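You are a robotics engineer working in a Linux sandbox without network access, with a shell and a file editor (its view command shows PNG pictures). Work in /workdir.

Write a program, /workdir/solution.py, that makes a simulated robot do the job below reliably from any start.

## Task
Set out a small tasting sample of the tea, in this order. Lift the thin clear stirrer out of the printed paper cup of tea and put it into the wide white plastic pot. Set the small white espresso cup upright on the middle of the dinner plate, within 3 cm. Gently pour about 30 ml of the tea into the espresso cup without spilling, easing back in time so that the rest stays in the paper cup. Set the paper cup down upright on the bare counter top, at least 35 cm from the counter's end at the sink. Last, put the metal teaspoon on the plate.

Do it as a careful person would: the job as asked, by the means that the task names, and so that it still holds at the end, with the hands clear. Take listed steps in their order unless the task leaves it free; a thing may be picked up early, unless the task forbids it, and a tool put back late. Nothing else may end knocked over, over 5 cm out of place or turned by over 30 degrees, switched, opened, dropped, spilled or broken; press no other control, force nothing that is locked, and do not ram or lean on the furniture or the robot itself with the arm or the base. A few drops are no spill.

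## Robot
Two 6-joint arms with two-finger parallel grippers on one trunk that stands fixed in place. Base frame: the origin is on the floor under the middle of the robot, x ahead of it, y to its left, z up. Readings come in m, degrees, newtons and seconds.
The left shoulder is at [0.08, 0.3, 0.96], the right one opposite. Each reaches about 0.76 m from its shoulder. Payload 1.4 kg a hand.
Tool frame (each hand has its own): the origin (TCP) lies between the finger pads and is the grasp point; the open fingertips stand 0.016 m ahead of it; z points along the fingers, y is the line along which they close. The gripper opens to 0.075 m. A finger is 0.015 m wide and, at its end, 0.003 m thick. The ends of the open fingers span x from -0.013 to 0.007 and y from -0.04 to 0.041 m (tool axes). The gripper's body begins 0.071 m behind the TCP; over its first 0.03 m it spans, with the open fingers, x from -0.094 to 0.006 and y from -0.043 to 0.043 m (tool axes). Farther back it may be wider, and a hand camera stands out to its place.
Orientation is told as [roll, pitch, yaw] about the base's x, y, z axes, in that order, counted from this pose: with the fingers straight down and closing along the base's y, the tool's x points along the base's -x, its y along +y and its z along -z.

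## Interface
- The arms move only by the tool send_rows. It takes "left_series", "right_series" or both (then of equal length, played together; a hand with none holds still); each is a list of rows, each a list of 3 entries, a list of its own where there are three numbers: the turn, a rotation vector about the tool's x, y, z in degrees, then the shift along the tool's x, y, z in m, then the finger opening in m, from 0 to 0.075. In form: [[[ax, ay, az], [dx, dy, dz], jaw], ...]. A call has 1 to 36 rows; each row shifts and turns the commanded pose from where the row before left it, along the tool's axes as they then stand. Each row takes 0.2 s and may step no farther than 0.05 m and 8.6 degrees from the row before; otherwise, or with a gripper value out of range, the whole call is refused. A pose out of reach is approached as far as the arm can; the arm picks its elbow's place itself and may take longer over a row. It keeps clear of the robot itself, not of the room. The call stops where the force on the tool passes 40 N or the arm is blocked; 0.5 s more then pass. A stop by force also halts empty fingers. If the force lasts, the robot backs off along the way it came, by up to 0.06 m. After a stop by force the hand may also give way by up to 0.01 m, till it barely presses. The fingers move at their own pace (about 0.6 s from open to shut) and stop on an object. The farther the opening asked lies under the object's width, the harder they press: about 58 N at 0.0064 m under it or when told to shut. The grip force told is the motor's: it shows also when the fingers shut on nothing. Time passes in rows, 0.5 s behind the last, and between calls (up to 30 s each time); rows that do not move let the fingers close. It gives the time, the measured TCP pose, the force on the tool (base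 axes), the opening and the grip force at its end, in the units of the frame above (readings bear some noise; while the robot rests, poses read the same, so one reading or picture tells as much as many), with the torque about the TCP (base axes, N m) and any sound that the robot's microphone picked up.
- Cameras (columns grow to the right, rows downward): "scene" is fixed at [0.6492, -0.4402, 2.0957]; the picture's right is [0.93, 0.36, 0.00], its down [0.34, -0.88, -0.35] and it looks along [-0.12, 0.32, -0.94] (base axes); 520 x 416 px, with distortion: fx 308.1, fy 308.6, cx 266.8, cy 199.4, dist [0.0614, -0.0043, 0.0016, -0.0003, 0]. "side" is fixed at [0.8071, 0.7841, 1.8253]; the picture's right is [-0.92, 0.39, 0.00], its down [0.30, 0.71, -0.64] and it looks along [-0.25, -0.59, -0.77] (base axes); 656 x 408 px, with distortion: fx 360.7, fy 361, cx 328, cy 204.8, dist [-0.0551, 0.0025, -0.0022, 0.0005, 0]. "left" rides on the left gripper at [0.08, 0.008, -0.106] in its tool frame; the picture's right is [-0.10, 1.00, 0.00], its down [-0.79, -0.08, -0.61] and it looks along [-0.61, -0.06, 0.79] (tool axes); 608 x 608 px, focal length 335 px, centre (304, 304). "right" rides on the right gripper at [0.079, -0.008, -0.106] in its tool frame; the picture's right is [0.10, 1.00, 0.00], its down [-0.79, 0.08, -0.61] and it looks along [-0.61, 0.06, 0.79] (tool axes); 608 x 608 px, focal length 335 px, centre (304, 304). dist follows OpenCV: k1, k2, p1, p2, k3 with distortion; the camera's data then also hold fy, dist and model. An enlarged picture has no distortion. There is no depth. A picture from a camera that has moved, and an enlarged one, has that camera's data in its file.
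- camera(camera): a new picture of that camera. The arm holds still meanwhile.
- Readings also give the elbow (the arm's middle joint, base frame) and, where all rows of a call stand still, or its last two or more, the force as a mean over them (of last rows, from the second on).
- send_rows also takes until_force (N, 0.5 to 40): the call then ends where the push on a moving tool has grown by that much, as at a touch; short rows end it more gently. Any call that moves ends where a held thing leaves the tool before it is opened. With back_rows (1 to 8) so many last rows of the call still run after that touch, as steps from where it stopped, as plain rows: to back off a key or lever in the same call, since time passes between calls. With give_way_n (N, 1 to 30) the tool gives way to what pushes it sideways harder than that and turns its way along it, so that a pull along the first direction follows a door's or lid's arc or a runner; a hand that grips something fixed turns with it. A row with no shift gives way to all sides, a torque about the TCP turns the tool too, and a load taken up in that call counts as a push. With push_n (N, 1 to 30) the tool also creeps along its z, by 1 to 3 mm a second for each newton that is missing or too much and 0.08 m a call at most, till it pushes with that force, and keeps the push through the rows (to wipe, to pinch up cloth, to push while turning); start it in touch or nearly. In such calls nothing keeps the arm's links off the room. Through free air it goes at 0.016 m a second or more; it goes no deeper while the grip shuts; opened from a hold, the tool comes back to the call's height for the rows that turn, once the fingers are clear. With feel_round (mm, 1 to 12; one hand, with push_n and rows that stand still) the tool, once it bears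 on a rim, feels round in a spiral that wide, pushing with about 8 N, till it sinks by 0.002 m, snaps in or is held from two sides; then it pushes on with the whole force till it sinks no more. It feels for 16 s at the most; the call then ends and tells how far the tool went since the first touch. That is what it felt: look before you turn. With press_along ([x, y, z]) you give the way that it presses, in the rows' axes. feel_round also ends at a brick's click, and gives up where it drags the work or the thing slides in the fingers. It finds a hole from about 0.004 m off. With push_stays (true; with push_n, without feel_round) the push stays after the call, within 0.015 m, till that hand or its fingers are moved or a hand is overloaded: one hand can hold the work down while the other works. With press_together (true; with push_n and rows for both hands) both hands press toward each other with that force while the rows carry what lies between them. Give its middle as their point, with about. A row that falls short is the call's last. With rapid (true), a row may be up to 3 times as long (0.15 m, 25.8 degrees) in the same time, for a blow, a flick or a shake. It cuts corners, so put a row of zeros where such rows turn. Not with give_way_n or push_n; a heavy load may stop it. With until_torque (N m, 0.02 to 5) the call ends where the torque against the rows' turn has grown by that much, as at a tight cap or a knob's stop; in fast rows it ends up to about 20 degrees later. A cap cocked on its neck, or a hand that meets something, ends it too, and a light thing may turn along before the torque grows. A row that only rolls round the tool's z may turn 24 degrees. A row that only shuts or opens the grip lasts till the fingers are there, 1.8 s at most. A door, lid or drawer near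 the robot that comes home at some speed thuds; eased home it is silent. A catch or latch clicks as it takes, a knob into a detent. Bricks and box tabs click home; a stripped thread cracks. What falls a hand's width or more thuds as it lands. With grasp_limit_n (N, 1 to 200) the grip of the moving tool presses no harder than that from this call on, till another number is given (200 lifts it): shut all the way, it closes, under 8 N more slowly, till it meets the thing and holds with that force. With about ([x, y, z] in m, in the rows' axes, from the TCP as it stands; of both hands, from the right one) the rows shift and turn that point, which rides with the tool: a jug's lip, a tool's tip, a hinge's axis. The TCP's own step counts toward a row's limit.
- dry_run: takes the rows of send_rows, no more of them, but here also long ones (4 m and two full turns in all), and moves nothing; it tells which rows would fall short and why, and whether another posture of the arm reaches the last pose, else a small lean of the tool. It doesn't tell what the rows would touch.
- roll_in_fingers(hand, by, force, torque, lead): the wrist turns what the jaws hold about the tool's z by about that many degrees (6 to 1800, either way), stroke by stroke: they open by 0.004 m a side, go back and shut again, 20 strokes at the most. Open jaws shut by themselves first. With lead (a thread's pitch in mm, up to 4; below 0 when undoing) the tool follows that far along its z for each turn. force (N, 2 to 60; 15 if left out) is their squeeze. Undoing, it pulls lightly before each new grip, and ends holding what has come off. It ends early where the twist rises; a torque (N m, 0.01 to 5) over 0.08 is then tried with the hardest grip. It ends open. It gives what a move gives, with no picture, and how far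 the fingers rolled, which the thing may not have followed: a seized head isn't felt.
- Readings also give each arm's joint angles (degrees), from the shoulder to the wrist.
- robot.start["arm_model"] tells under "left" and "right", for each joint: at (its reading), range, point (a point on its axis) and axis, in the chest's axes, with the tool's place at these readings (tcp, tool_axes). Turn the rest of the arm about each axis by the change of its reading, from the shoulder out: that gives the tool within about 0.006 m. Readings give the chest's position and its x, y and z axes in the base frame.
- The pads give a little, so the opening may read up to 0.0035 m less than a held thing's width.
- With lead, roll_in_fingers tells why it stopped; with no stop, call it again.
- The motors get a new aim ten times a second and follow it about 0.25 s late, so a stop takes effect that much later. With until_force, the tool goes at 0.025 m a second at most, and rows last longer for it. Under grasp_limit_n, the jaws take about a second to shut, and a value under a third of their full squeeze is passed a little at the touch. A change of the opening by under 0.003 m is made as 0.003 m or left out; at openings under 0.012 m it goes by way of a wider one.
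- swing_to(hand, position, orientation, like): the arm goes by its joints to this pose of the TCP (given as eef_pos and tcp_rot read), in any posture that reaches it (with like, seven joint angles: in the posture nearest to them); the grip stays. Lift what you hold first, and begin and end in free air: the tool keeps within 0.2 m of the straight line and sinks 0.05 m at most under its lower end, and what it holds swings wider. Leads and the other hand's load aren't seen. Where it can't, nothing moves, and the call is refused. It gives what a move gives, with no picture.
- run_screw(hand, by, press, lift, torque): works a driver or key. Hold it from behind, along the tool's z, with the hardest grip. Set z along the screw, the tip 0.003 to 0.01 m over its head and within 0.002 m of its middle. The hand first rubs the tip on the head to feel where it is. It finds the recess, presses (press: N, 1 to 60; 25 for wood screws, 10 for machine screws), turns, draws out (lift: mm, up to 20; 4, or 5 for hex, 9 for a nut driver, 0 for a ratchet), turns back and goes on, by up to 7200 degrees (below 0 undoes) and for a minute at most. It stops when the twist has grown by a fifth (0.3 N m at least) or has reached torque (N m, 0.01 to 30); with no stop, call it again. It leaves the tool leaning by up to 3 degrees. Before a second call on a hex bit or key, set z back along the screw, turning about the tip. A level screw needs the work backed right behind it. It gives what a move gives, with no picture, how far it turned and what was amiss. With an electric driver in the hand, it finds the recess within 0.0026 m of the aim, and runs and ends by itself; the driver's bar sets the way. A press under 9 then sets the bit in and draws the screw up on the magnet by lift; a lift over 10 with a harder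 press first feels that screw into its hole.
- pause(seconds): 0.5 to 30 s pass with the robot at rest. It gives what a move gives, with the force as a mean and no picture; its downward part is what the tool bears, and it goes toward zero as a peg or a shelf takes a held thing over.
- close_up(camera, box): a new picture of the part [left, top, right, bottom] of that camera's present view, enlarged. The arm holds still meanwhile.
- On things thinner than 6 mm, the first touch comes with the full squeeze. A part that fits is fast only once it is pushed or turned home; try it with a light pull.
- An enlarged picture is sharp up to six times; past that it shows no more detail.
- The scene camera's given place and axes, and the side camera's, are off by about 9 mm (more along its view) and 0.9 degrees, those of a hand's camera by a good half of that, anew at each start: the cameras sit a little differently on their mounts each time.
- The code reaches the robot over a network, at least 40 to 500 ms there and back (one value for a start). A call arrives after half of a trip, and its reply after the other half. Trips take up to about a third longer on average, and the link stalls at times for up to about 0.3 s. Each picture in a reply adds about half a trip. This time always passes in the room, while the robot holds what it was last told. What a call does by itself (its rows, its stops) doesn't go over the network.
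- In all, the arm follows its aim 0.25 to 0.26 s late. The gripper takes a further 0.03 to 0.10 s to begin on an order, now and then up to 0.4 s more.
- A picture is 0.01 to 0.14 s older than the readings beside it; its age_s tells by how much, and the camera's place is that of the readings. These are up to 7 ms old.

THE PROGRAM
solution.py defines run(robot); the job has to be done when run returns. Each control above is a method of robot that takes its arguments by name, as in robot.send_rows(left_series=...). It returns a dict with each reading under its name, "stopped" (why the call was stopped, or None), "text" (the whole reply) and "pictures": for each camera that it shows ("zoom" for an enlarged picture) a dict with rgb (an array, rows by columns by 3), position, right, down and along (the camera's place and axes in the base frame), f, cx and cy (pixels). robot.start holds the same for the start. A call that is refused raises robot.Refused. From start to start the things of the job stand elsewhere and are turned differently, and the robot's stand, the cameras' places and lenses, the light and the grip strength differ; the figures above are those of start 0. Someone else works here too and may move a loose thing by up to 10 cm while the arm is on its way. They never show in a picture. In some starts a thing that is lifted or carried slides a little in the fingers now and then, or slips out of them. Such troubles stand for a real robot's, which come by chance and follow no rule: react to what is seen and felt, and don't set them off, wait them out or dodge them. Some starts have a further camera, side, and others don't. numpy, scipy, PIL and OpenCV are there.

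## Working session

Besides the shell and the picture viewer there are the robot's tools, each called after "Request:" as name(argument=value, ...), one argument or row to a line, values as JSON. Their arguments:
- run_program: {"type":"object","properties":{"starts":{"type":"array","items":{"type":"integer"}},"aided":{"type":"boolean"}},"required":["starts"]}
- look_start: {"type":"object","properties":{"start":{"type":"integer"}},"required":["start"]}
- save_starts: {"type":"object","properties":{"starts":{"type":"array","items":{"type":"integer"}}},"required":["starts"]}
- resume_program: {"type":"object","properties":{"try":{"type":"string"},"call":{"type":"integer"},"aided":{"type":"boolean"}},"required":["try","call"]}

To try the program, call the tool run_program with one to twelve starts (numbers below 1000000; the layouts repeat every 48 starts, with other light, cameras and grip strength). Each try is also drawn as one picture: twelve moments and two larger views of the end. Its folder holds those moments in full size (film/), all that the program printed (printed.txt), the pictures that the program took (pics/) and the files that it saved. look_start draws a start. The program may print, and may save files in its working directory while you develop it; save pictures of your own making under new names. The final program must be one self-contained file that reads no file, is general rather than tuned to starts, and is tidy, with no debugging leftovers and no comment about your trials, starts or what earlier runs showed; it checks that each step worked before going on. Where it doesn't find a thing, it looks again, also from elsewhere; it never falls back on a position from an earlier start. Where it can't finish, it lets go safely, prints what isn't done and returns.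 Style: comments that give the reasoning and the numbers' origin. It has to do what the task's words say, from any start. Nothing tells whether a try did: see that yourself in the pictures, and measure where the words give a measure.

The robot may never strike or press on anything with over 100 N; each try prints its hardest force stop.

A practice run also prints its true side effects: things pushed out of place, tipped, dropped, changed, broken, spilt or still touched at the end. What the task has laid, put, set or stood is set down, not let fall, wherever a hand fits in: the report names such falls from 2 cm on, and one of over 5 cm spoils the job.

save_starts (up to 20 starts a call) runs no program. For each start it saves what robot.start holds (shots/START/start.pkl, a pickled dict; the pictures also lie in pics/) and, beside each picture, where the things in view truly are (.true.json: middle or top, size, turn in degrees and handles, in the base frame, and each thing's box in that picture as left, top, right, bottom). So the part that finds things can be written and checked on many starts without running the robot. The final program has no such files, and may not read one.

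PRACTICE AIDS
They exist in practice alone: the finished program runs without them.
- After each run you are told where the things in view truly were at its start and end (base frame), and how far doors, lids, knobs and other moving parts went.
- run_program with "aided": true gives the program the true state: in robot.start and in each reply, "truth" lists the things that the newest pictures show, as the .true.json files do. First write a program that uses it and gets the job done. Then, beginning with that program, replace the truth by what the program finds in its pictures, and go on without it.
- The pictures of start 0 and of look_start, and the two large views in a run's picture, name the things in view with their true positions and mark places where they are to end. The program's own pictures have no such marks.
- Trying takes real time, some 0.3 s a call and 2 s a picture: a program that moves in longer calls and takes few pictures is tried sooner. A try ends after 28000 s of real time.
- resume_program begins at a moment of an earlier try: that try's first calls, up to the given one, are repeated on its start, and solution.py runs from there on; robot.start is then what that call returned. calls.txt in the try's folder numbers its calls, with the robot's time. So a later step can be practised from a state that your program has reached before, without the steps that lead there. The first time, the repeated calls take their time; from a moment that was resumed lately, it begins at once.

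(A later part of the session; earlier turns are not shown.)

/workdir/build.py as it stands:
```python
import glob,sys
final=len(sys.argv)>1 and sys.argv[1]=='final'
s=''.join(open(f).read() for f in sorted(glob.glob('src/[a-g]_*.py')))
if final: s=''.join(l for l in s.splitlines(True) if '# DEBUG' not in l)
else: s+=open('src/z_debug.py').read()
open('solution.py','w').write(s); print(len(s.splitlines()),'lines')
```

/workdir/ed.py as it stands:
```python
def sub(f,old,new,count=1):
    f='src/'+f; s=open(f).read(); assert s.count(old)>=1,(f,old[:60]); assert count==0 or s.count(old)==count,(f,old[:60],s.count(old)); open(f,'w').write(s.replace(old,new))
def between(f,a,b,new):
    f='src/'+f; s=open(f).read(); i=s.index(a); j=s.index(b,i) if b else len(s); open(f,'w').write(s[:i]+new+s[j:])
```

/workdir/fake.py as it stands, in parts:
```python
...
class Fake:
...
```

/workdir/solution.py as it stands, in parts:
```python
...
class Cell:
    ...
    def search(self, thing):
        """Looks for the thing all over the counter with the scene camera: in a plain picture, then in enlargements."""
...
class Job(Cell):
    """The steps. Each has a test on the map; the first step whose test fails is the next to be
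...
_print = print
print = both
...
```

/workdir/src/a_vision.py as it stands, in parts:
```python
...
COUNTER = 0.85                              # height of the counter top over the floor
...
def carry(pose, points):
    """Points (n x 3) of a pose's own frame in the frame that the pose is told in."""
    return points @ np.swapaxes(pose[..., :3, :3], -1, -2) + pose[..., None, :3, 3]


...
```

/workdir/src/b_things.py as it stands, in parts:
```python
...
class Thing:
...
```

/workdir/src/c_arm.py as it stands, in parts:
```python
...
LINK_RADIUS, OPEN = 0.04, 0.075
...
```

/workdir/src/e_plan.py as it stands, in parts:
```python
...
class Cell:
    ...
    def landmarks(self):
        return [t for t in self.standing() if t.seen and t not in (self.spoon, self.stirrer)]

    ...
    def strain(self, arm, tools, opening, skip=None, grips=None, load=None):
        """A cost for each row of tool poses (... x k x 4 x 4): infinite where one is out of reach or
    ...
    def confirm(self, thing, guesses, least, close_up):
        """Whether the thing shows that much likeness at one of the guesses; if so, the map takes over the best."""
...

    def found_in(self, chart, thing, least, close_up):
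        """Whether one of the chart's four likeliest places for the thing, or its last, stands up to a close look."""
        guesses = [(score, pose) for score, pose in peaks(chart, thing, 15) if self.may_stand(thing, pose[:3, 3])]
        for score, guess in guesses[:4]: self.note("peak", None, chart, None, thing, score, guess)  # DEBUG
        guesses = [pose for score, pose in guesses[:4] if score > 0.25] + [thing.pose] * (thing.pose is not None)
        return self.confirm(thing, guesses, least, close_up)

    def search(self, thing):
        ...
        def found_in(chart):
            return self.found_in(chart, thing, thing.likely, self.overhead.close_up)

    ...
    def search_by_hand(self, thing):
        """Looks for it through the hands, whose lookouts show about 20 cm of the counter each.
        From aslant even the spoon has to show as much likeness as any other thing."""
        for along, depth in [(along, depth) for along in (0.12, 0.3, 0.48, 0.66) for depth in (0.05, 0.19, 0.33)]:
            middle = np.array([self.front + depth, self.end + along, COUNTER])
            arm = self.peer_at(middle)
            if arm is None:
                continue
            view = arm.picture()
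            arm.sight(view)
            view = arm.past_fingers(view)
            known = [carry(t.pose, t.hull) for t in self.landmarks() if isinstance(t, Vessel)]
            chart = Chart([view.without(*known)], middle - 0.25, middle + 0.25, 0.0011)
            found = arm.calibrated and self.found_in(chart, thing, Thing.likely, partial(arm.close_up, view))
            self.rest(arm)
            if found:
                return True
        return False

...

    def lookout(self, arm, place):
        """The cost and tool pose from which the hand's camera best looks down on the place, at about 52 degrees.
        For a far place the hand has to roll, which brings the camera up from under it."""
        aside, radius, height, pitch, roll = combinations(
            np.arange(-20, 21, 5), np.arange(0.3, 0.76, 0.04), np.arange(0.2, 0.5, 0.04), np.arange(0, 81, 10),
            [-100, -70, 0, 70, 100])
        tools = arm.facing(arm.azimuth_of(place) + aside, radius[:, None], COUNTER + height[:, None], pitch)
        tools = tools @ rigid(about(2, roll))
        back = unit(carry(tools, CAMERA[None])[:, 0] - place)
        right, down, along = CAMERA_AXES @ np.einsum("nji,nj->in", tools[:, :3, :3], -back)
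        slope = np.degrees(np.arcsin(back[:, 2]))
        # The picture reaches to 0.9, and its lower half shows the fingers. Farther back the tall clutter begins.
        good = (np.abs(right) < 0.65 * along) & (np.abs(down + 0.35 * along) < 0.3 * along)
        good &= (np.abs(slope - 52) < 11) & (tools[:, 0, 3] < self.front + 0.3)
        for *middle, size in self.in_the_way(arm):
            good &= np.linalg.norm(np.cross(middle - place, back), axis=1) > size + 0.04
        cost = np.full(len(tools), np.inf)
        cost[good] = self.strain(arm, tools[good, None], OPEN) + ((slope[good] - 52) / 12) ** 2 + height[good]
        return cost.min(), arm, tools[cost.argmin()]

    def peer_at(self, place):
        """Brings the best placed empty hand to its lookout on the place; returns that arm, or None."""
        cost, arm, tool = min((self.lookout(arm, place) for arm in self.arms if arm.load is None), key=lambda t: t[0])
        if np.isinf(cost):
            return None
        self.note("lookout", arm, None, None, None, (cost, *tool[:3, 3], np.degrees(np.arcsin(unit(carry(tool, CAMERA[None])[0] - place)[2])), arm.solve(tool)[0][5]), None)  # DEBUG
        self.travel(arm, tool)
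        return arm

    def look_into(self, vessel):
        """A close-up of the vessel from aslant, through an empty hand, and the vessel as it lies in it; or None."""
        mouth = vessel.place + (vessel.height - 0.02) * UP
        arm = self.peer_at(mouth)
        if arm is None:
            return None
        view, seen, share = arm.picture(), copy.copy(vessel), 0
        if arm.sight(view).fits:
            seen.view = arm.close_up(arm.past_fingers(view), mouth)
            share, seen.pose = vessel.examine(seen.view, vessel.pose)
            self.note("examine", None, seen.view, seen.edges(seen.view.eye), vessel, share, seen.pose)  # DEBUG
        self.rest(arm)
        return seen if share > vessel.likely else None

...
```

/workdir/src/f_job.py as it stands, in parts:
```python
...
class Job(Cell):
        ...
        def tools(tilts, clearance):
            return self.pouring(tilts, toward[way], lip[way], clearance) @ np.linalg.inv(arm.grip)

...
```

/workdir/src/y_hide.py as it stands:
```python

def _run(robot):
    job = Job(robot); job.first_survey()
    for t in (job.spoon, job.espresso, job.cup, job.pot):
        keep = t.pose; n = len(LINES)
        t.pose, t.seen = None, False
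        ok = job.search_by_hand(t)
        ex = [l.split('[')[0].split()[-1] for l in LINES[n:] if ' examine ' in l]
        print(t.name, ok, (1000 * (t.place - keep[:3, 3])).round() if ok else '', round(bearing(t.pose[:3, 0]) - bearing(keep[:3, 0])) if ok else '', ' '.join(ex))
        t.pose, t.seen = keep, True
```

View /workdir/pics/m.jpg

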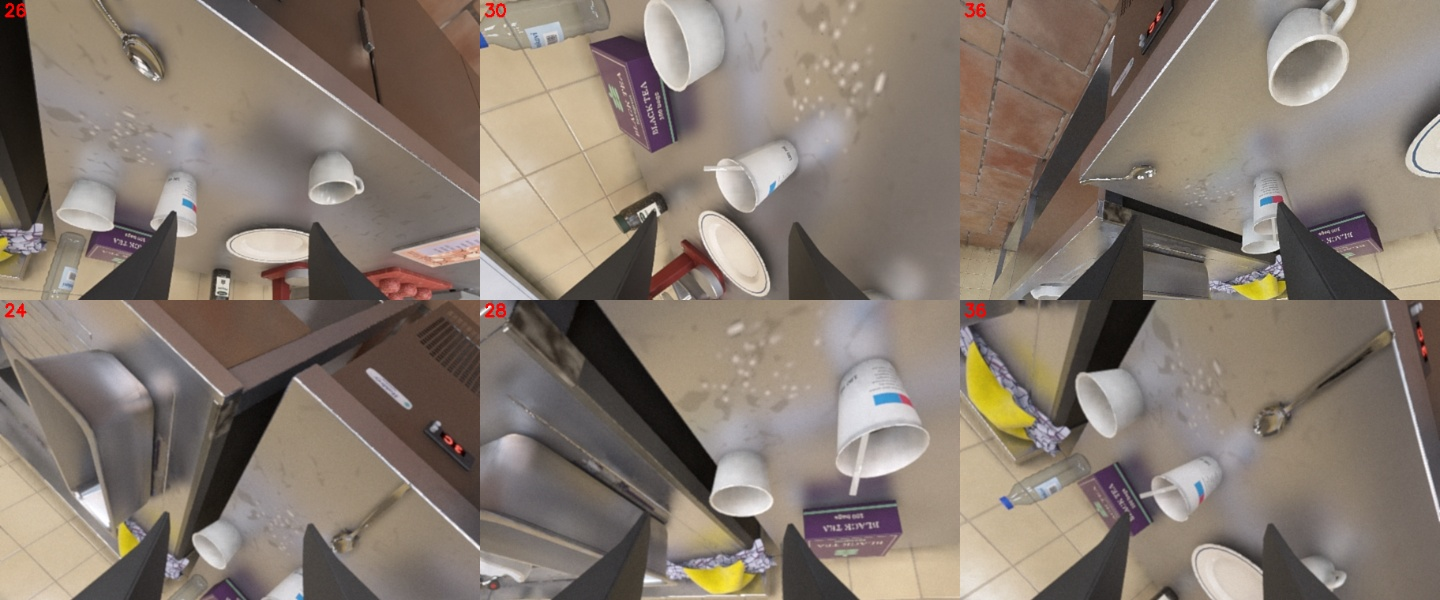

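```bash
cd /workdir && python - <<'E'
from ed import *
sub('e_plan.py','''        """Looks for it through the hands, whose lookouts show about 20 cm of the counter each.
        From aslant even the spoon has to show as much likeness as any other thing."""
        for along, depth in [(along, depth) for along in (0.12, 0.3, 0.48, 0.66) for depth in (0.05, 0.19, 0.33)]:
            middle = np.array([self.front + depth, self.end + along, COUNTER])
            arm = self.peer_at(middle)
''','''        """Looks for it through the hands, from lookouts that show about 20 cm of the counter each.
        Known things are masked, for from aslant the plate's border mimics the spoon."""
        known = [carry(t.pose, t.hull) for t in self.landmarks() if t is not self.plate or thing is self.spoon]
        for along, depth in [(along, depth) for along in (0.12, 0.33, 0.54) for depth in (0.05, 0.19, 0.33)]:
            middle = np.array([self.front + depth, self.end + along, COUNTER])
            arm = self.peer_at(middle, 0.36)
''')
sub('e_plan.py','''            known = [carry(t.pose, t.hull) for t in self.landmarks() if isinstance(t, Vessel)]
''','')
sub('e_plan.py','chart, thing, Thing.likely, partial','chart, thing, partial')
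sub('e_plan.py','def found_in(self, chart, thing, least, close_up)','def found_in(self, chart, thing, close_up)')
sub('e_plan.py','return self.confirm(thing, guesses, least, close_up)','return self.confirm(thing, guesses, thing.likely, close_up)')
sub('e_plan.py','self.found_in(chart, thing, thing.likely, self.overhead.close_up)','self.found_in(chart, thing, self.overhead.close_up)')
sub('e_plan.py','''    def lookout(self, arm, place):
        """The cost and tool pose from which the hand's camera best looks down on the place, at about 52 degrees.
        For a far place the hand has to roll, which brings the camera up from under it."""''','''    def lookout(self, arm, place, up):
        """The cost, arm and tool pose, about `up` over the counter, from which the hand's camera best looks down
        on the place at 52 degrees. For a far place the hand has to roll, which brings the camera up from under it."""''')
sub('e_plan.py','''        cost[good] = self.strain(arm, tools[good, None], OPEN) + ((slope[good] - 52) / 12) ** 2 + height[good]
''','''        cost[good] = self.strain(arm, tools[good, None], OPEN) + (((slope - 52) / 12) ** 2 + 3 * abs(height - up))[good]
''')
sub('e_plan.py','''    def peer_at(self, place):''','''    def peer_at(self, place, up):''')
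sub('e_plan.py','''        cost, arm, tool = min((self.lookout(arm, place) for arm in self.arms if arm.load is None), key=lambda t: t[0])
''','''        lookouts = [self.lookout(arm, place, up) for arm in self.arms if arm.load is None]
        cost, arm, tool = min(lookouts, key=lambda lookout: lookout[0])
''')
sub('e_plan.py','self.peer_at(mouth)','self.peer_at(mouth, 0.2)')
E
grep -h lookout runs/036*/trace.txt | sed -E 's/.*\[ *//; s/\]//' | awk '{print $4}' | sort | uniq -c | tr '\n' ' '; python build.py; for s in 0 4 29; do python dry.py $s | grep -E "^ +[0-9]+ lookout" | head -3; done
```

```text
     11 1.05       2 1.09       6 1.13       8 1.17       4 1.21 2072 lines
  28 lookout [  0.25   0.5   -0.43   1.05  50.97 -65.04]
  44 lookout [  1.16   0.56  -0.19   1.09  45.06 -98.43]
  53 lookout [  1.16   0.56  -0.19   1.09  45.06 -98.43]
  31 lookout [ 0.26  0.65 -0.1   1.05 50.47 67.55]
  47 lookout [ 1.15  0.66  0.05  1.09 45.18 98.43]
  56 lookout [ 1.15  0.66  0.05  1.09 45.18 98.43]
  29 lookout [  0.24   0.51  -0.39   1.05  52.64 -65.04]
  45 lookout [  0.8    0.57  -0.12   1.09  50.91 -97.58]
  54 lookout [  0.8    0.57  -0.12   1.09  50.91 -97.58]
```

```bash
cd /workdir && python - <<'E'
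from ed import *
sub('e_plan.py','''    def lookout(self, arm, place, up):
        """The cost, arm and tool pose, about `up` over the counter, from which the hand's camera best looks down
        on the place at 52 degrees. For a far place the hand has to roll, which brings the camera up from under it."""''','''    def lookout(self, arm, place, lowest):
        """The cost, arm and tool pose from which the hand's camera best looks down on the place, at about 52 degrees.
        For a far place the hand has to roll, which brings the camera up from under it."""''')
sub('e_plan.py','np.arange(0.2, 0.5, 0.04)','np.arange(lowest, 0.5, 0.04)')
sub('e_plan.py',' + (((slope - 52) / 12) ** 2 + 3 * abs(height - up))[good]',' + ((slope[good] - 52) / 12) ** 2 + height[good]')
sub('e_plan.py','''    def peer_at(self, place, up):
        """Brings the best placed empty hand to its lookout on the place; returns that arm, or None."""''','''    def peer_at(self, place, lowest):
        """Brings an empty hand to a lookout on the place, at least so high over the counter; that arm, or None."""''')
sub('e_plan.py','self.lookout(arm, place, up)','self.lookout(arm, place, lowest)')
sub('e_plan.py','self.peer_at(middle, 0.36)','self.peer_at(middle, 0.32)')
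E
python build.py; python - <<'E'
import fake,solution as S,numpy as np
for st,front,end in ((0,.33,-.75),(4,.43,-.35),(29,.33,-.65)):
    job=S.Job(fake.Fake(st)); job.front,job.end=front,end
    S._print([round(float(min(job.lookout(a,np.array([front+d,end+l,.85]),.32)[0] for a in job.arms)),1) for l in (.12,.33,.54) for d in (.05,.19,.33)])
E
python dry.py 0 | grep -E "^ +[0-9]+ lookout" | head -3; cat src/y_hide.py >> solution.py
```

```text
2072 lines
[0.6, 0.6, 0.6, 1.0, 0.6, 0.6, 0.6, 0.6, 0.6]
[0.6, 0.6, 0.6, 0.6, 0.6, 0.9, 0.6, 0.6, 0.6]
[0.6, 0.6, 0.6, 0.6, 0.6, 0.6, 0.6, 0.6, 0.6]
  28 lookout [  0.45   0.5   -0.43   1.05  50.97 -65.04]
  44 lookout [  1.14   0.5   -0.14   1.21  48.33 -98.16]
  53 lookout [  1.14   0.5   -0.14   1.21  48.33 -98.16]
```

Request:
run_program(
  starts=[244,247],
)

```text
start 244: the program ran to its end; ended at 144 s after 63 calls; force stops 0; side effects: none; picture: runs/044_start244/film.png
truly, at the start (base frame, m): drink stirrer middle [0.659, -0.105, 0.907], turned -92.0 degrees; deli pot middle [0.785, -0.22, 0.881], turned 73.0 degrees; espresso cup middle [0.469, 0.066, 0.878], turned 108.0 degrees; dinner plate middle [0.769, 0.191, 0.862], turned 104.0 degrees; paper cup middle [0.65, -0.098, 0.894], turned -90.0 degrees; teaspoon middle [0.441, -0.24, 0.857], turned 59.0 degrees; cooled counter defrost button middle [0.422, -0.141, 0.678], slid to -0.0 (shut 0.0, open 0.004); cooled counter standby button middle [0.422, -0.141, 0.663], slid to -0.0 (shut 0.0, open 0.004); ham pack middle [0.53, 0.55, 0.855], turned -90.0 degrees; deep steel pan middle [0.692, -0.518, 0.94], turned -1.0 degrees
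truly, at the end (base frame, m): drink stirrer middle [0.659, -0.105, 0.907], turned -92.0 degrees; deli pot middle [0.785, -0.22, 0.881], turned 73.0 degrees; espresso cup middle [0.469, 0.066, 0.878], turned 108.0 degrees; dinner plate middle [0.769, 0.191, 0.862], turned 104.0 degrees; paper cup middle [0.65, -0.098, 0.894], turned -90.0 degrees; teaspoon middle [0.441, -0.24, 0.857], turned 59.0 degrees; ham pack middle [0.53, 0.55, 0.855], turned -90.0 degrees
truly, parts that move: cooled counter defrost button slides from 0 (shut) to 4 (open) mm: -0 at the start, -0 to -0 on the way, -0 at the end; cooled counter standby button slides from 0 (shut) to 4 (open) mm: -0 at the start, -0 to -0 on the way, -0 at the end
teaspoon True [-1. -6.  0.] 1 0.57
espresso cup True [-0. -1.  0.] 2 0.28 0.16 0.85
paper cup True [ 1. -0.  0.] 0 0.23 0.81
plastic pot True [0. 0. 0.] 0 0.26 0.79

start 247: the program ran to its end; ended at 194 s after 69 calls; force stops 0; side effects: none; picture: runs/044_start247/film.png
truly, at the start (base frame, m): drink stirrer middle [0.559, -0.405, 0.907], turned -92.0 degrees; deli pot middle [0.637, -0.561, 0.881], turned 175.0 degrees; espresso cup middle [0.429, -0.218, 0.878], turned -169.0 degrees; dinner plate middle [0.637, -0.156, 0.862], turned 0.0 degrees; paper cup middle [0.55, -0.398, 0.894], turned -90.0 degrees; cooled counter top top [0.71, 0.65, 0.85], turned -90.0 degrees; teaspoon middle [0.368, -0.428, 0.857], turned 7.0 degrees; ham pack middle [0.43, 0.25, 0.855], turned -90.0 degrees; mince portion middle [0.66, 0.37, 0.889], turned 56.0 degrees; cooled counter defrost button middle [0.322, -0.441, 0.678], slid to -0.0 (shut 0.0, open 0.004); cooled counter standby button middle [0.322, -0.441, 0.663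], slid to -0.0 (shut 0.0, open 0.004); mince portion middle [0.66, 0.47, 0.889], turned 67.0 degrees; prep board middle [0.71, 0.47, 0.859], turned -88.0 degrees; mince portion middle [0.66, 0.57, 0.889], turned -174.0 degrees; mince portion middle [0.76, 0.47, 0.889], turned -101.0 degrees; deep steel pan middle [0.592, -0.818, 0.94], turned -1.0 degrees
truly, at the end (base frame, m): drink stirrer middle [0.559, -0.405, 0.907], turned -92.0 degrees; deli pot middle [0.637, -0.561, 0.881], turned 175.0 degrees; espresso cup middle [0.429, -0.218, 0.878], turned -169.0 degrees; dinner plate middle [0.637, -0.156, 0.862], turned 0.0 degrees; paper cup middle [0.55, -0.398, 0.894], turned -90.0 degrees; cooled counter top top [0.71, 0.65, 0.85], turned -90.0 degrees; teaspoon middle [0.368, -0.428, 0.857], turned 7.0 degrees
truly, parts that move: cooled counter defrost button slides from 0 (shut) to 4 (open) mm: -0 at the start, -0 to -0 on the way, -0 at the end; cooled counter standby button slides from 0 (shut) to 4 (open) mm: -0 at the start, -0 to -0 on the way, -0 at the end
teaspoon True [2. 2. 0.] -2 0.57
espresso cup True [ 1. -1.  0.] 0 0.23 0.29 0.22 0.79
paper cup True [0. 1. 0.] 0 0.21 0.86
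plastic pot True [-2.  1.  0.] 0 0.19 0.18 0.71
```

```bash
cd /workdir && cp -r src src_bak_044 && python build.py final && python - <<'E'
import ast,re,collections,builtins
s=open('solution.py').read(); t=ast.parse(s)
print('long',[k+1 for k,l in enumerate(s.splitlines()) if len(l)>120])
print('leftovers',[l.strip()[:90] for l in s.splitlines() if re.search(r'DEBUG|\.note\(|traceback|open\(|pickle|\btrial|\bruns?\b.*show|\bstarts?\b.*#|#.*\bstarts?\b|self\.stage\b',l)])
words=collections.Counter(re.findall(r'[A-Za-z_]\w*',s))
defs=[n.name for n in ast.walk(t) if isinstance(n,(ast.FunctionDef,ast.ClassDef))]+[n.id for n in ast.walk(t) if isinstance(n,ast.Name) and isinstance(n.ctx,ast.Store)]+[n.attr for n in ast.walk(t) if isinstance(n,ast.Attribute) and isinstance(n.ctx,ast.Store)]+[a.asname or a.name for n in ast.walk(t) if isinstance(n,(ast.Import,ast.ImportFrom)) for a in n.names]
print('once',sorted({d for d in defs if words[d]==1}))
# unused locals / args
for f in ast.walk(t):
    if isinstance(f,ast.FunctionDef):
        st={n.id for n in ast.walk(f) if isinstance(n,ast.Name) and isinstance(n.ctx,ast.Store)}|{a.arg for a in f.args.args}
        ld={n.id for n in ast.walk(f) if isinstance(n,ast.Name) and isinstance(n.ctx,ast.Load)}
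        if st-ld-{'_','self'}: print(f.name,st-ld-{'_','self'})
# undefined names
allst=set(defs)|{a.arg for n in ast.walk(t) if isinstance(n,ast.arguments) for a in n.args+[x for x in (n.vararg,n.kwarg) if x]}|set(dir(builtins))|{n.name for n in ast.walk(t) if isinstance(n,ast.ExceptHandler)}
print('undefined',{n.id for n in ast.walk(t) if isinstance(n,ast.Name)}-allst)
print('prints',[l.strip() for l in s.splitlines() if 'print(' in l])
E
sed -n 1,60p solution.py
```

```text
1980 lines
long [1471]
leftovers ['# Link sizes are those of robot.start["arm_model"], reduced to a closed form: a turntable,']
once ['run', 'wrap']
outline {'eye'}
outline {'eye'}
outline {'eye'}
outline {'eye'}
move_stirrer {'cost'}
undefined set()
prints ['print(f"While trying to {name}: {trouble}.")', 'print(f"Giving up: {trouble}.")', 'print(f"Not done: {name}.")', 'print(f"All done; the sample reads {job.sample:.0f} ml.")']
"""Sets out a tasting sample of tea: stirrer into the pot, espresso cup onto the plate, 30 ml poured,
paper cup set aside, teaspoon onto the plate.

Seeing    Each thing is a small model whose edges are laid on a picture; the share of them that is
          found tells whether it is there. The scene camera makes a map of the counter from these.
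Reaching  The arms' readings are degrees off, so before a hand meets a thing, its own camera lays the
          map on its picture and learns how the arm truly lies. That also shows if the thing has moved.
Planning  A grasp is chosen together with what has to follow from it, for reach and for clearance.
Pouring   The tea's level and the cup's shape give the tilt. It is poured in stages, and after each
          the other hand's camera reads how much has arrived.
Checking  The map is renewed after every attempt, and the first step that it shows undone comes next.
"""
import copy
from collections import Counter, namedtuple
from contextlib import suppress
from functools import partial

import cv2
import numpy as np
from scipy.spatial.transform import Rotation

# ---------------------------------------------------------------------------- geometry
# Lengths are in metres, angles in degrees. A pose is a 4 x 4 matrix; most functions
# also take stacks of them, so that thousands of candidates are weighed at once.

UP = np.array([0.0, 0.0, 1.0])
COUNTER = 0.85                              # height of the counter top over the floor
FINGERS_DOWN = np.diag([-1.0, 1.0, -1.0])   # the tool's axes at roll = pitch = yaw = 0


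class Trouble(Exception):
    """A step went wrong in a way that a fresh look and another attempt may mend."""


def unit(v):
    return v / np.linalg.norm(v, axis=-1, keepdims=True)


def turn(rotvec):
    """Rotation matrices from rotation vectors in radians."""
    rotvec = np.asarray(rotvec, float)
    return Rotation.from_rotvec(rotvec.reshape(-1, 3)).as_matrix().reshape(rotvec.shape + (3,))


def rotvec_of(matrix):
    return Rotation.from_matrix(matrix.reshape(-1, 3, 3)).as_rotvec().reshape(matrix.shape[:-1])


def about(axis, degrees):
    """Rotation matrices about the x (0), y (1) or z (2) axis."""
    return turn(np.radians(degrees)[..., None] * np.eye(3)[axis])


def heading(degrees):
    a = np.radians(degrees)
    return np.stack([np.cos(a), np.sin(a), 0 * a], -1)


def bearing(v):
    return np.degrees(np.arctan2(v[..., 1], v[..., 0]))
```

```bash
cd /workdir; ls; wc -l src/*.py; awk 'length>120{print FILENAME": "FNR": "length}' solution.py; grep -n "wrap(" src/*.py *.py | grep -v "^solution.py" | head; grep -n "cost" src/f_job.py
```

```text
build.py
bundle.py
c1.txt
ctx.py
dry.py
dryA.txt
dryB.txt
ed.py
em.py
em2.py
ex.py
f5.py
fake.py
fl.py
fl2.py
fmt.py
lg.py
lipos.py
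m.py
mk5.py
mk7.py
mkstate.py
old_vision.py
pics
pl.py
rec.pkl
replay.py
rp
runs
shots
solution.py
spoons.pkl
src
src_bak_021
src_bak_022
src_bak_026
src_bak_033
src_bak_044
src_v11
start0
t.py
t2.py
tools.py
ts.py
vessels.pkl
   309 src/a_vision.py
   290 src/b_things.py
   402 src/c_arm.py
   215 src/d_survey.py
   320 src/e_plan.py
   462 src/f_job.py
    42 src/p2.py
    96 src/p3.py
    48 src/p4.py
    32 src/p5.py
    36 src/p6.py
    25 src/p7.py
    60 src/probe_base.py
     1 src/truthtab.py
    13 src/y_drop.py
    10 src/y_hide.py
     9 src/y_stop.py
    74 src/z_debug.py
  2444 total
solution.py: 1471: 121
src/a_vision.py:63:def wrap(degrees):
212:    def put(self, arm, poses, costs, rise, *landmarks):
218:            cost = self.placing(thing, poses, costs, rise)(arm, grips) + awry
219:            if not np.isfinite(cost).any():
221:            pose, grip = np.unravel_index(cost.argmin(), cost.shape)
273:    def move(self, thing, poses, costs, *landmarks):
278:        weigh, arm = self.placing(thing, poses, costs, RISE), self.holder(thing)
280:            cost, *plan = self.best_grasp(thing, weigh, RISE)
281:            if cost > 2.5:
285:                    if detour < cost + 0.5:
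286:                        plan, (poses, costs), landmarks = first_leg, halfway, ()
287:            self.note("plan", plan[0], None, None, thing, cost, plan[1])  # DEBUG
292:        self.put(self.holder(thing), poses, costs, RISE, *landmarks)
309:            cost, *plan = self.best_grasp(self.stirrer, self.placing(self.stirrer, *poses, over_pot), rise)
310:            self.note("plan", plan[0], None, None, self.stirrer, cost, plan[1])  # DEBUG
321:        costs = 40 * np.abs(short - np.clip(np.linalg.norm(to_arm) - 0.675, 0, 0.015)) + 100 * np.maximum(off - 0.02, 0)
322:        self.move(self.espresso, poses[off < 0.0255], costs[off < 0.0255], self.plate)
370:            cost, *plan = self.best_grasp(cup, weigh, RISE)
371:            self.note("plan", plan[0], None, None, cup, cost, plan[1])  # DEBUG
374:        cost = weigh(arm, arm.grip[None])[:, 0]
375:        if not np.isfinite(cost).any():
378:        if self.last_stage and not np.isfinite(cost[self.last_stage.way]):
380:        way = self.last_stage.way if self.last_stage else cost.argmin()
389:        self.note("pour", arm, None, None, cup, (self.tea, onset, final, toward[way], lip[way], cost.min(), arm.solve(tools([0, onset / 2, onset - 7, final + 2], LOW))[1].min(), 1000 * np.linalg.norm((self.plate.place - arm.root)[:2]), 1000 * np.linalg.norm((self.espresso.place - self.plate.place)[:2])), None)  # DEBUG
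418:        spots, costs = spots[far], crowded[far] + np.linalg.norm(spots[far] - arm.pose[:3, 3], axis=1)
421:        costs += 8 * np.maximum(0.16 - np.linalg.norm(spots[:, None] - lane, axis=-1).min(1), 0)
424:        return rigid(about(2, arm.azimuth_of(spots[k]) + aside), spots[k]), costs[k]
447:        costs = np.exp(-gap / 0.008) + 15 * (out - 0.09)
448:        self.move(self.spoon, poses[fits], costs[fits], self.plate, self.espresso)
```

```bash
cd /workdir; cat src/a_vision.py
```

```text
"""Sets out a tasting sample of tea: stirrer into the pot, espresso cup onto the plate, 30 ml poured,
paper cup set aside, teaspoon onto the plate.

Seeing    Each thing is a small model whose edges are laid on a picture; the share of them that is
          found tells whether it is there. The scene camera makes a map of the counter from these.
Reaching  The arms' readings are degrees off, so before a hand meets a thing, its own camera lays the
          map on its picture and learns how the arm truly lies. That also shows if the thing has moved.
Planning  A grasp is chosen together with what has to follow from it, for reach and for clearance.
Pouring   The tea's level and the cup's shape give the tilt. It is poured in stages, and after each
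          the other hand's camera reads how much has arrived.
Checking  The map is renewed after every attempt, and the first step that it shows undone comes next.
"""
import copy
from collections import Counter, namedtuple
from contextlib import suppress
from functools import partial

import cv2
import numpy as np
from scipy.spatial.transform import Rotation

# ---------------------------------------------------------------------------- geometry
# Lengths are in metres, angles in degrees. A pose is a 4 x 4 matrix; most functions
# also take stacks of them, so that thousands of candidates are weighed at once.

UP = np.array([0.0, 0.0, 1.0])
COUNTER = 0.85                              # height of the counter top over the floor
FINGERS_DOWN = np.diag([-1.0, 1.0, -1.0])   # the tool's axes at roll = pitch = yaw = 0


class Trouble(Exception):
    """A step went wrong in a way that a fresh look and another attempt may mend."""


def unit(v):
    return v / np.linalg.norm(v, axis=-1, keepdims=True)


def turn(rotvec):
    """Rotation matrices from rotation vectors in radians."""
    rotvec = np.asarray(rotvec, float)
    return Rotation.from_rotvec(rotvec.reshape(-1, 3)).as_matrix().reshape(rotvec.shape + (3,))


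def rotvec_of(matrix):
    return Rotation.from_matrix(matrix.reshape(-1, 3, 3)).as_rotvec().reshape(matrix.shape[:-1])


def about(axis, degrees):
    """Rotation matrices about the x (0), y (1) or z (2) axis."""
    return turn(np.radians(degrees)[..., None] * np.eye(3)[axis])


def heading(degrees):
    a = np.radians(degrees)
    return np.stack([np.cos(a), np.sin(a), 0 * a], -1)


def bearing(v):
    return np.degrees(np.arctan2(v[..., 1], v[..., 0]))


def wrap(degrees):
    return (degrees + 180) % 360 - 180


def rigid(rotation=np.eye(3), place=np.zeros(3)):
    place = np.asarray(place, float)
    pose = np.zeros(np.broadcast_shapes(rotation.shape[:-2], place.shape[:-1]) + (4, 4))
    pose[..., :3, :3], pose[..., :3, 3], pose[..., 3, 3] = rotation, place, 1
    return pose


def shifted(pose, by):
    return rigid(pose[..., :3, :3], pose[..., :3, 3] + by)


def carry(pose, points):
    """Points (n x 3) of a pose's own frame in the frame that the pose is told in."""
    return points @ np.swapaxes(pose[..., :3, :3], -1, -2) + pose[..., None, :3, 3]


def pointing(azimuth, pitch):
    """Tool axes with the fingers `pitch` under the horizontal and closing level."""
    return about(2, azimuth) @ about(1, np.asarray(pitch) - 90.0) @ FINGERS_DOWN


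def tilt_of(pose):
    return np.degrees(np.arccos(np.clip(pose[..., 2, 2], -1, 1)))


def shift_between(a, b):
    return np.linalg.norm(a[..., :3, 3] - b[..., :3, 3], axis=-1)


def turn_between(a, b):
    return np.degrees(np.linalg.norm(rotvec_of(a[:3, :3].T @ b[:3, :3])))


def combinations(*choices):
    """Every combination of the choices, as one flat array for each."""
    return [g.ravel() for g in np.meshgrid(*[np.asarray(c, float) for c in choices], indexing="ij")]


# ---------------------------------------------------------------------------- pictures

class View:
    """A picture with its camera. `clear` is zero where the picture is not to be used."""

    def __init__(self, picture):
        self.rgb = picture["rgb"]
        self.size = np.array(self.rgb.shape[1::-1])
        self.eye = np.asarray(picture["position"], float)
        self.axes = np.array([picture["right"], picture["down"], picture["along"]], float)
        self.focal = np.array([picture["f"], picture.get("fy", picture["f"])], float)
        self.centre = np.array([picture["cx"], picture["cy"]], float) - 0.5   # to pixel indices
        self.dist = picture.get("dist")
        lab = cv2.cvtColor(self.rgb.astype(np.float32) / 255, cv2.COLOR_RGB2Lab)
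        self.lab = cv2.GaussianBlur(lab, (0, 0), 0.8)
        self.clear = np.ones(self.rgb.shape[:2], np.float32)

    def moved(self, pose):
        """The same picture with its camera told in another frame."""
        other = copy.copy(self)
        other.eye = pose[:3, :3] @ self.eye + pose[:3, 3]
        other.axes = self.axes @ pose[:3, :3].T
        return other

    def project(self, points):
        c = (points - self.eye) @ self.axes.T
        xy = np.clip(c[..., :2] / np.maximum(c[..., 2:], 1e-4), -3, 3)
        if self.dist is not None:
            k1, k2, p1, p2, k3 = self.dist
            x, y = xy[..., 0], xy[..., 1]
            r2 = np.minimum(x * x + y * y, 2)
            k = 1 + r2 * (k1 + r2 * (k2 + r2 * k3))
            xy = np.stack([x * k + 2 * p1 * x * y + p2 * (r2 + 2 * x * x),
                           y * k + 2 * p2 * x * y + p1 * (r2 + 2 * y * y)], -1)
        return xy * self.focal + self.centre

    def on_level(self, px, height):
        """Where the rays through these pixels of an undistorted picture meet a level plane."""
        rays = np.insert((px - self.centre) / self.focal, 2, 1, axis=-1) @ self.axes
        return self.eye + rays * (height - self.eye[2]) / rays[..., 2:]

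    def box(self, middle, zoom):
        """The part of the picture around a pixel that is to be enlarged so many times."""
        half = self.size / zoom / 2
        middle = np.clip(middle, half, self.size - half)
        return np.r_[middle - half, middle + half].round().astype(int).tolist()

    def without(self, *hulls, rim=3):
        """The same picture with the convex hull of each point set, plus `rim` pixels, masked."""
        other = copy.copy(self)
        other.clear = self.clear.copy()
        for points in hulls:
            points = points[(points - self.eye) @ self.axes[2] > 0.01]
            if len(points) > 2:
                hull = cv2.convexHull(self.project(points).round().astype(np.int32))
                cv2.fillConvexPoly(other.clear, hull, 0)
                cv2.polylines(other.clear, [hull], True, 0, 2 * rim + 1)
        return other


def sample(image, px):
    """Bilinear values of the image at pixel places (... x n x 2); zero outside it."""
    rows = px.reshape(-1, px.shape[-2], 2).astype(np.float32)
    step = 30000   # cv2.remap takes under 32768 rows
    out = [cv2.remap(image, rows[k:k + step], None, cv2.INTER_LINEAR) for k in range(0, len(rows), step)]
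    return np.concatenate(out).reshape(px.shape[:-1] + image.shape[2:])


# An outline is a pair of arrays: points, and the direction of the edge at each of them.

def join(outlines):
    return tuple(np.concatenate(part) for part in zip(*outlines))


def placed(outline, pose):
    return carry(pose, outline[0]), outline[1] @ np.swapaxes(pose[..., :3, :3], -1, -2)


def circle(radius, height, count):
    radial = heading((np.arange(count) + 0.5) * 360 / count)
    return radius * radial + height * UP, np.cross(UP, radial)


def polyline(corners, counts):
    parts = []
    for a, b, n in zip(corners[:-1], corners[1:], counts):
        share = (np.arange(n)[:, None] + 0.5) / n
        parts.append((a + share * (b - a), unit(b - a) + 0 * share))
    return join(parts)


def band(line, half_width, eye):
    """The two edges of a thin rod along the outline `line`, as seen from `eye`."""
    points, along = line
    side = half_width * unit(np.cross(along, eye - points))
    return np.concatenate([points + side, points - side], -2), np.concatenate([along, along], -2)


def pixel_normals(view, outline):
    px = view.project(outline[0])
    along = unit(view.project(outline[0] + 1e-4 * outline[1]) - px + 1e-12)
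    return px, along[..., ::-1] * [1, -1]


def doubled(v):
    """Directions as doubled angles, so that light-on-dark and dark-on-light edges agree."""
    return np.stack([v[..., 0] ** 2 - v[..., 1] ** 2, 2 * v[..., 0] * v[..., 1]], -1)


def edge_field(view, blur):
    """The edges' doubled directions. Their length saturates at about one Lab unit a pixel,
    so a faint true edge counts like a loud one."""
    lab = cv2.GaussianBlur(view.lab, (0, 0), blur)
    slope = np.stack([cv2.Sobel(lab, -1, dx, 1 - dx, scale=blur / 8) for dx in (1, 0)], -1)
    return doubled(slope).sum(2) * (view.clear / ((slope ** 2).sum((2, 3)) + 1.0))[..., None]


def agreement(view, field, outline):
    """How well each point of the outline lies on an edge that runs its way (-1 to 1)."""
    px, normal = pixel_normals(view, outline)
    return (sample(field, px) * doubled(normal)).sum(-1)


def edge_match(view, field, outline, shifts):
    """The mean agreement of the outline when moved by each of the (small) shifts."""
    across = doubled(pixel_normals(view, outline)[1])
    scores = [(sample(field, view.project(outline[0] + part[:, None])) * across).sum(-1).mean(-1)
              for part in np.array_split(shifts, len(shifts) // 4000 + 1)]
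    return np.concatenate(scores)


def nearest_edges(view, px, normal, reach):
    """Offset and weight of the likeliest edge within `reach` pixels across each outline point."""
    grid = px[:, None] + np.arange(-reach - 2, reach + 3.0)[:, None] * normal[:, None]
    side = 1.5 * normal[:, None, ::-1] * [1, -1]
    lab = sum(sample(view.lab, grid + k * side) for k in (-1, 0, 1)) / 3
    clear = np.minimum(sample(view.clear, grid + side), sample(view.clear, grid - side)) > 0.99
    step = np.linalg.norm(lab[:, 2:] - lab[:, :-2], axis=-1) / 2 * (clear[:, 2:] & clear[:, :-2])
    before, here, after = step[:, :-2], step[:, 1:-1], step[:, 2:]
    offsets = np.arange(-reach, reach + 1.0)
    worth = (here > before) * (here >= after) * (before > 0) * (after > 0) * here ** 2 / (here ** 2 + 1)
    best = np.argmax(worth * np.exp(-(offsets / reach) ** 2), axis=1)
    i = np.arange(len(px)), best
    fine = 0.5 * (before[i] - after[i]) / np.minimum(before[i] - 2 * here[i] + after[i], -1e-6)
    seen = clear[:, reach + 2]
    return offsets[best] + np.clip(fine, -0.5, 0.5), worth[i] * seen, seen


Fit = namedtuple("Fit", "x found seen doubt")


def fit(view, outline_at, start, spread, reaches=(6, 4, 3, 2, 2)):
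    """Finds the x, expected within about `spread` of zero, that lays outline_at(x) on the edges.

    Also tells how well each point found its edge (0 to 1), which points were in sight, and
    the covariance that is left, in units of the spread.
    """
    x, spread = np.array(start, float), np.asarray(spread, float)
    for reach in reaches:
        px, normal = pixel_normals(view, outline_at(x))
        offset, weight, seen = nearest_edges(view, px, normal, reach)
        slope = np.stack([((view.project(outline_at(x + d)[0]) - px) * normal).sum(1)
                          for d in 0.01 * np.diag(spread)], 1) / 0.01
        z = np.zeros(len(x))
        for _ in range(6):
            # Neighbouring points share their errors, so each counts as a quarter of a one-pixel reading.
            w = 0.25 * weight / (1 + ((offset - slope @ z) / (0.35 * reach)) ** 2) ** 2
            doubt = np.linalg.inv((slope.T * w) @ slope + np.eye(len(x)))
            z = doubt @ ((slope.T * w) @ offset - x / spread)
        x = x + z * spread
    return Fit(x, weight * (np.abs(offset - slope @ z) < 1.5), seen, doubt)


def rough_fit(view, outline_at, spread):
    """A start for `fit`, sought over 3.5 times the spread.

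    Only a few blends of the unknowns shift the outline by much. A lattice over those is tried,
    as coarse and blurred as need be, and then ever finer ones around its best points.
    """
    spread = np.asarray(spread, float)
    px, normal = pixel_normals(view, outline_at(0 * spread))
    motions = np.stack([view.project(outline_at(d)[0]) - px for d in 0.01 * np.diag(spread)]) / 0.01
    _, sizes, blends = np.linalg.svd((motions * normal).sum(-1).T / np.sqrt(len(px)), full_matrices=False)
    few = slice(None, None, len(px) // 200 + 1)
    px, across, motions = px[few], doubled(normal[few]), np.tensordot(blends, motions[:, few], 1)
    step = 1.3   # pixels
    while np.prod(2 * (3.5 * sizes // step) + 1) > 50000:
        step *= 1.15
    best, counts = np.zeros((1, len(sizes))), 3.5 * sizes // step
    while step > 0.9:
        lattice = np.stack(combinations(*[np.arange(-n, n + 1) * step / size for n, size in zip(counts, sizes)]), 1)
        tries, field = (best[:, None] + lattice).reshape(-1, len(sizes)), edge_field(view, 0.7 * step)
        match = np.concatenate([np.tensordot(sample(field, px + np.tensordot(part, motions, 1)), across, 2)
                                for part in np.array_split(tries, len(tries) // 4000 + 1)]) / len(px)
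        best = tries[np.argsort(0.003 * (tries ** 2).sum(1) - match)[:40]]
        step /= 2
        counts = (2 * sizes > step).astype(int)
    return best[0] @ blends * spread


def box_of_shifts(view, across, step, depth=0.0, depth_step=1.0):
    """Shifts on a grid in the camera's axes."""
    side = np.arange(-round(across / step), round(across / step) + 1) * step
    deep = np.arange(-round(depth / depth_step), round(depth / depth_step) + 1) * depth_step
    return np.stack(combinations(side, side, deep), 1) @ view.axes
```

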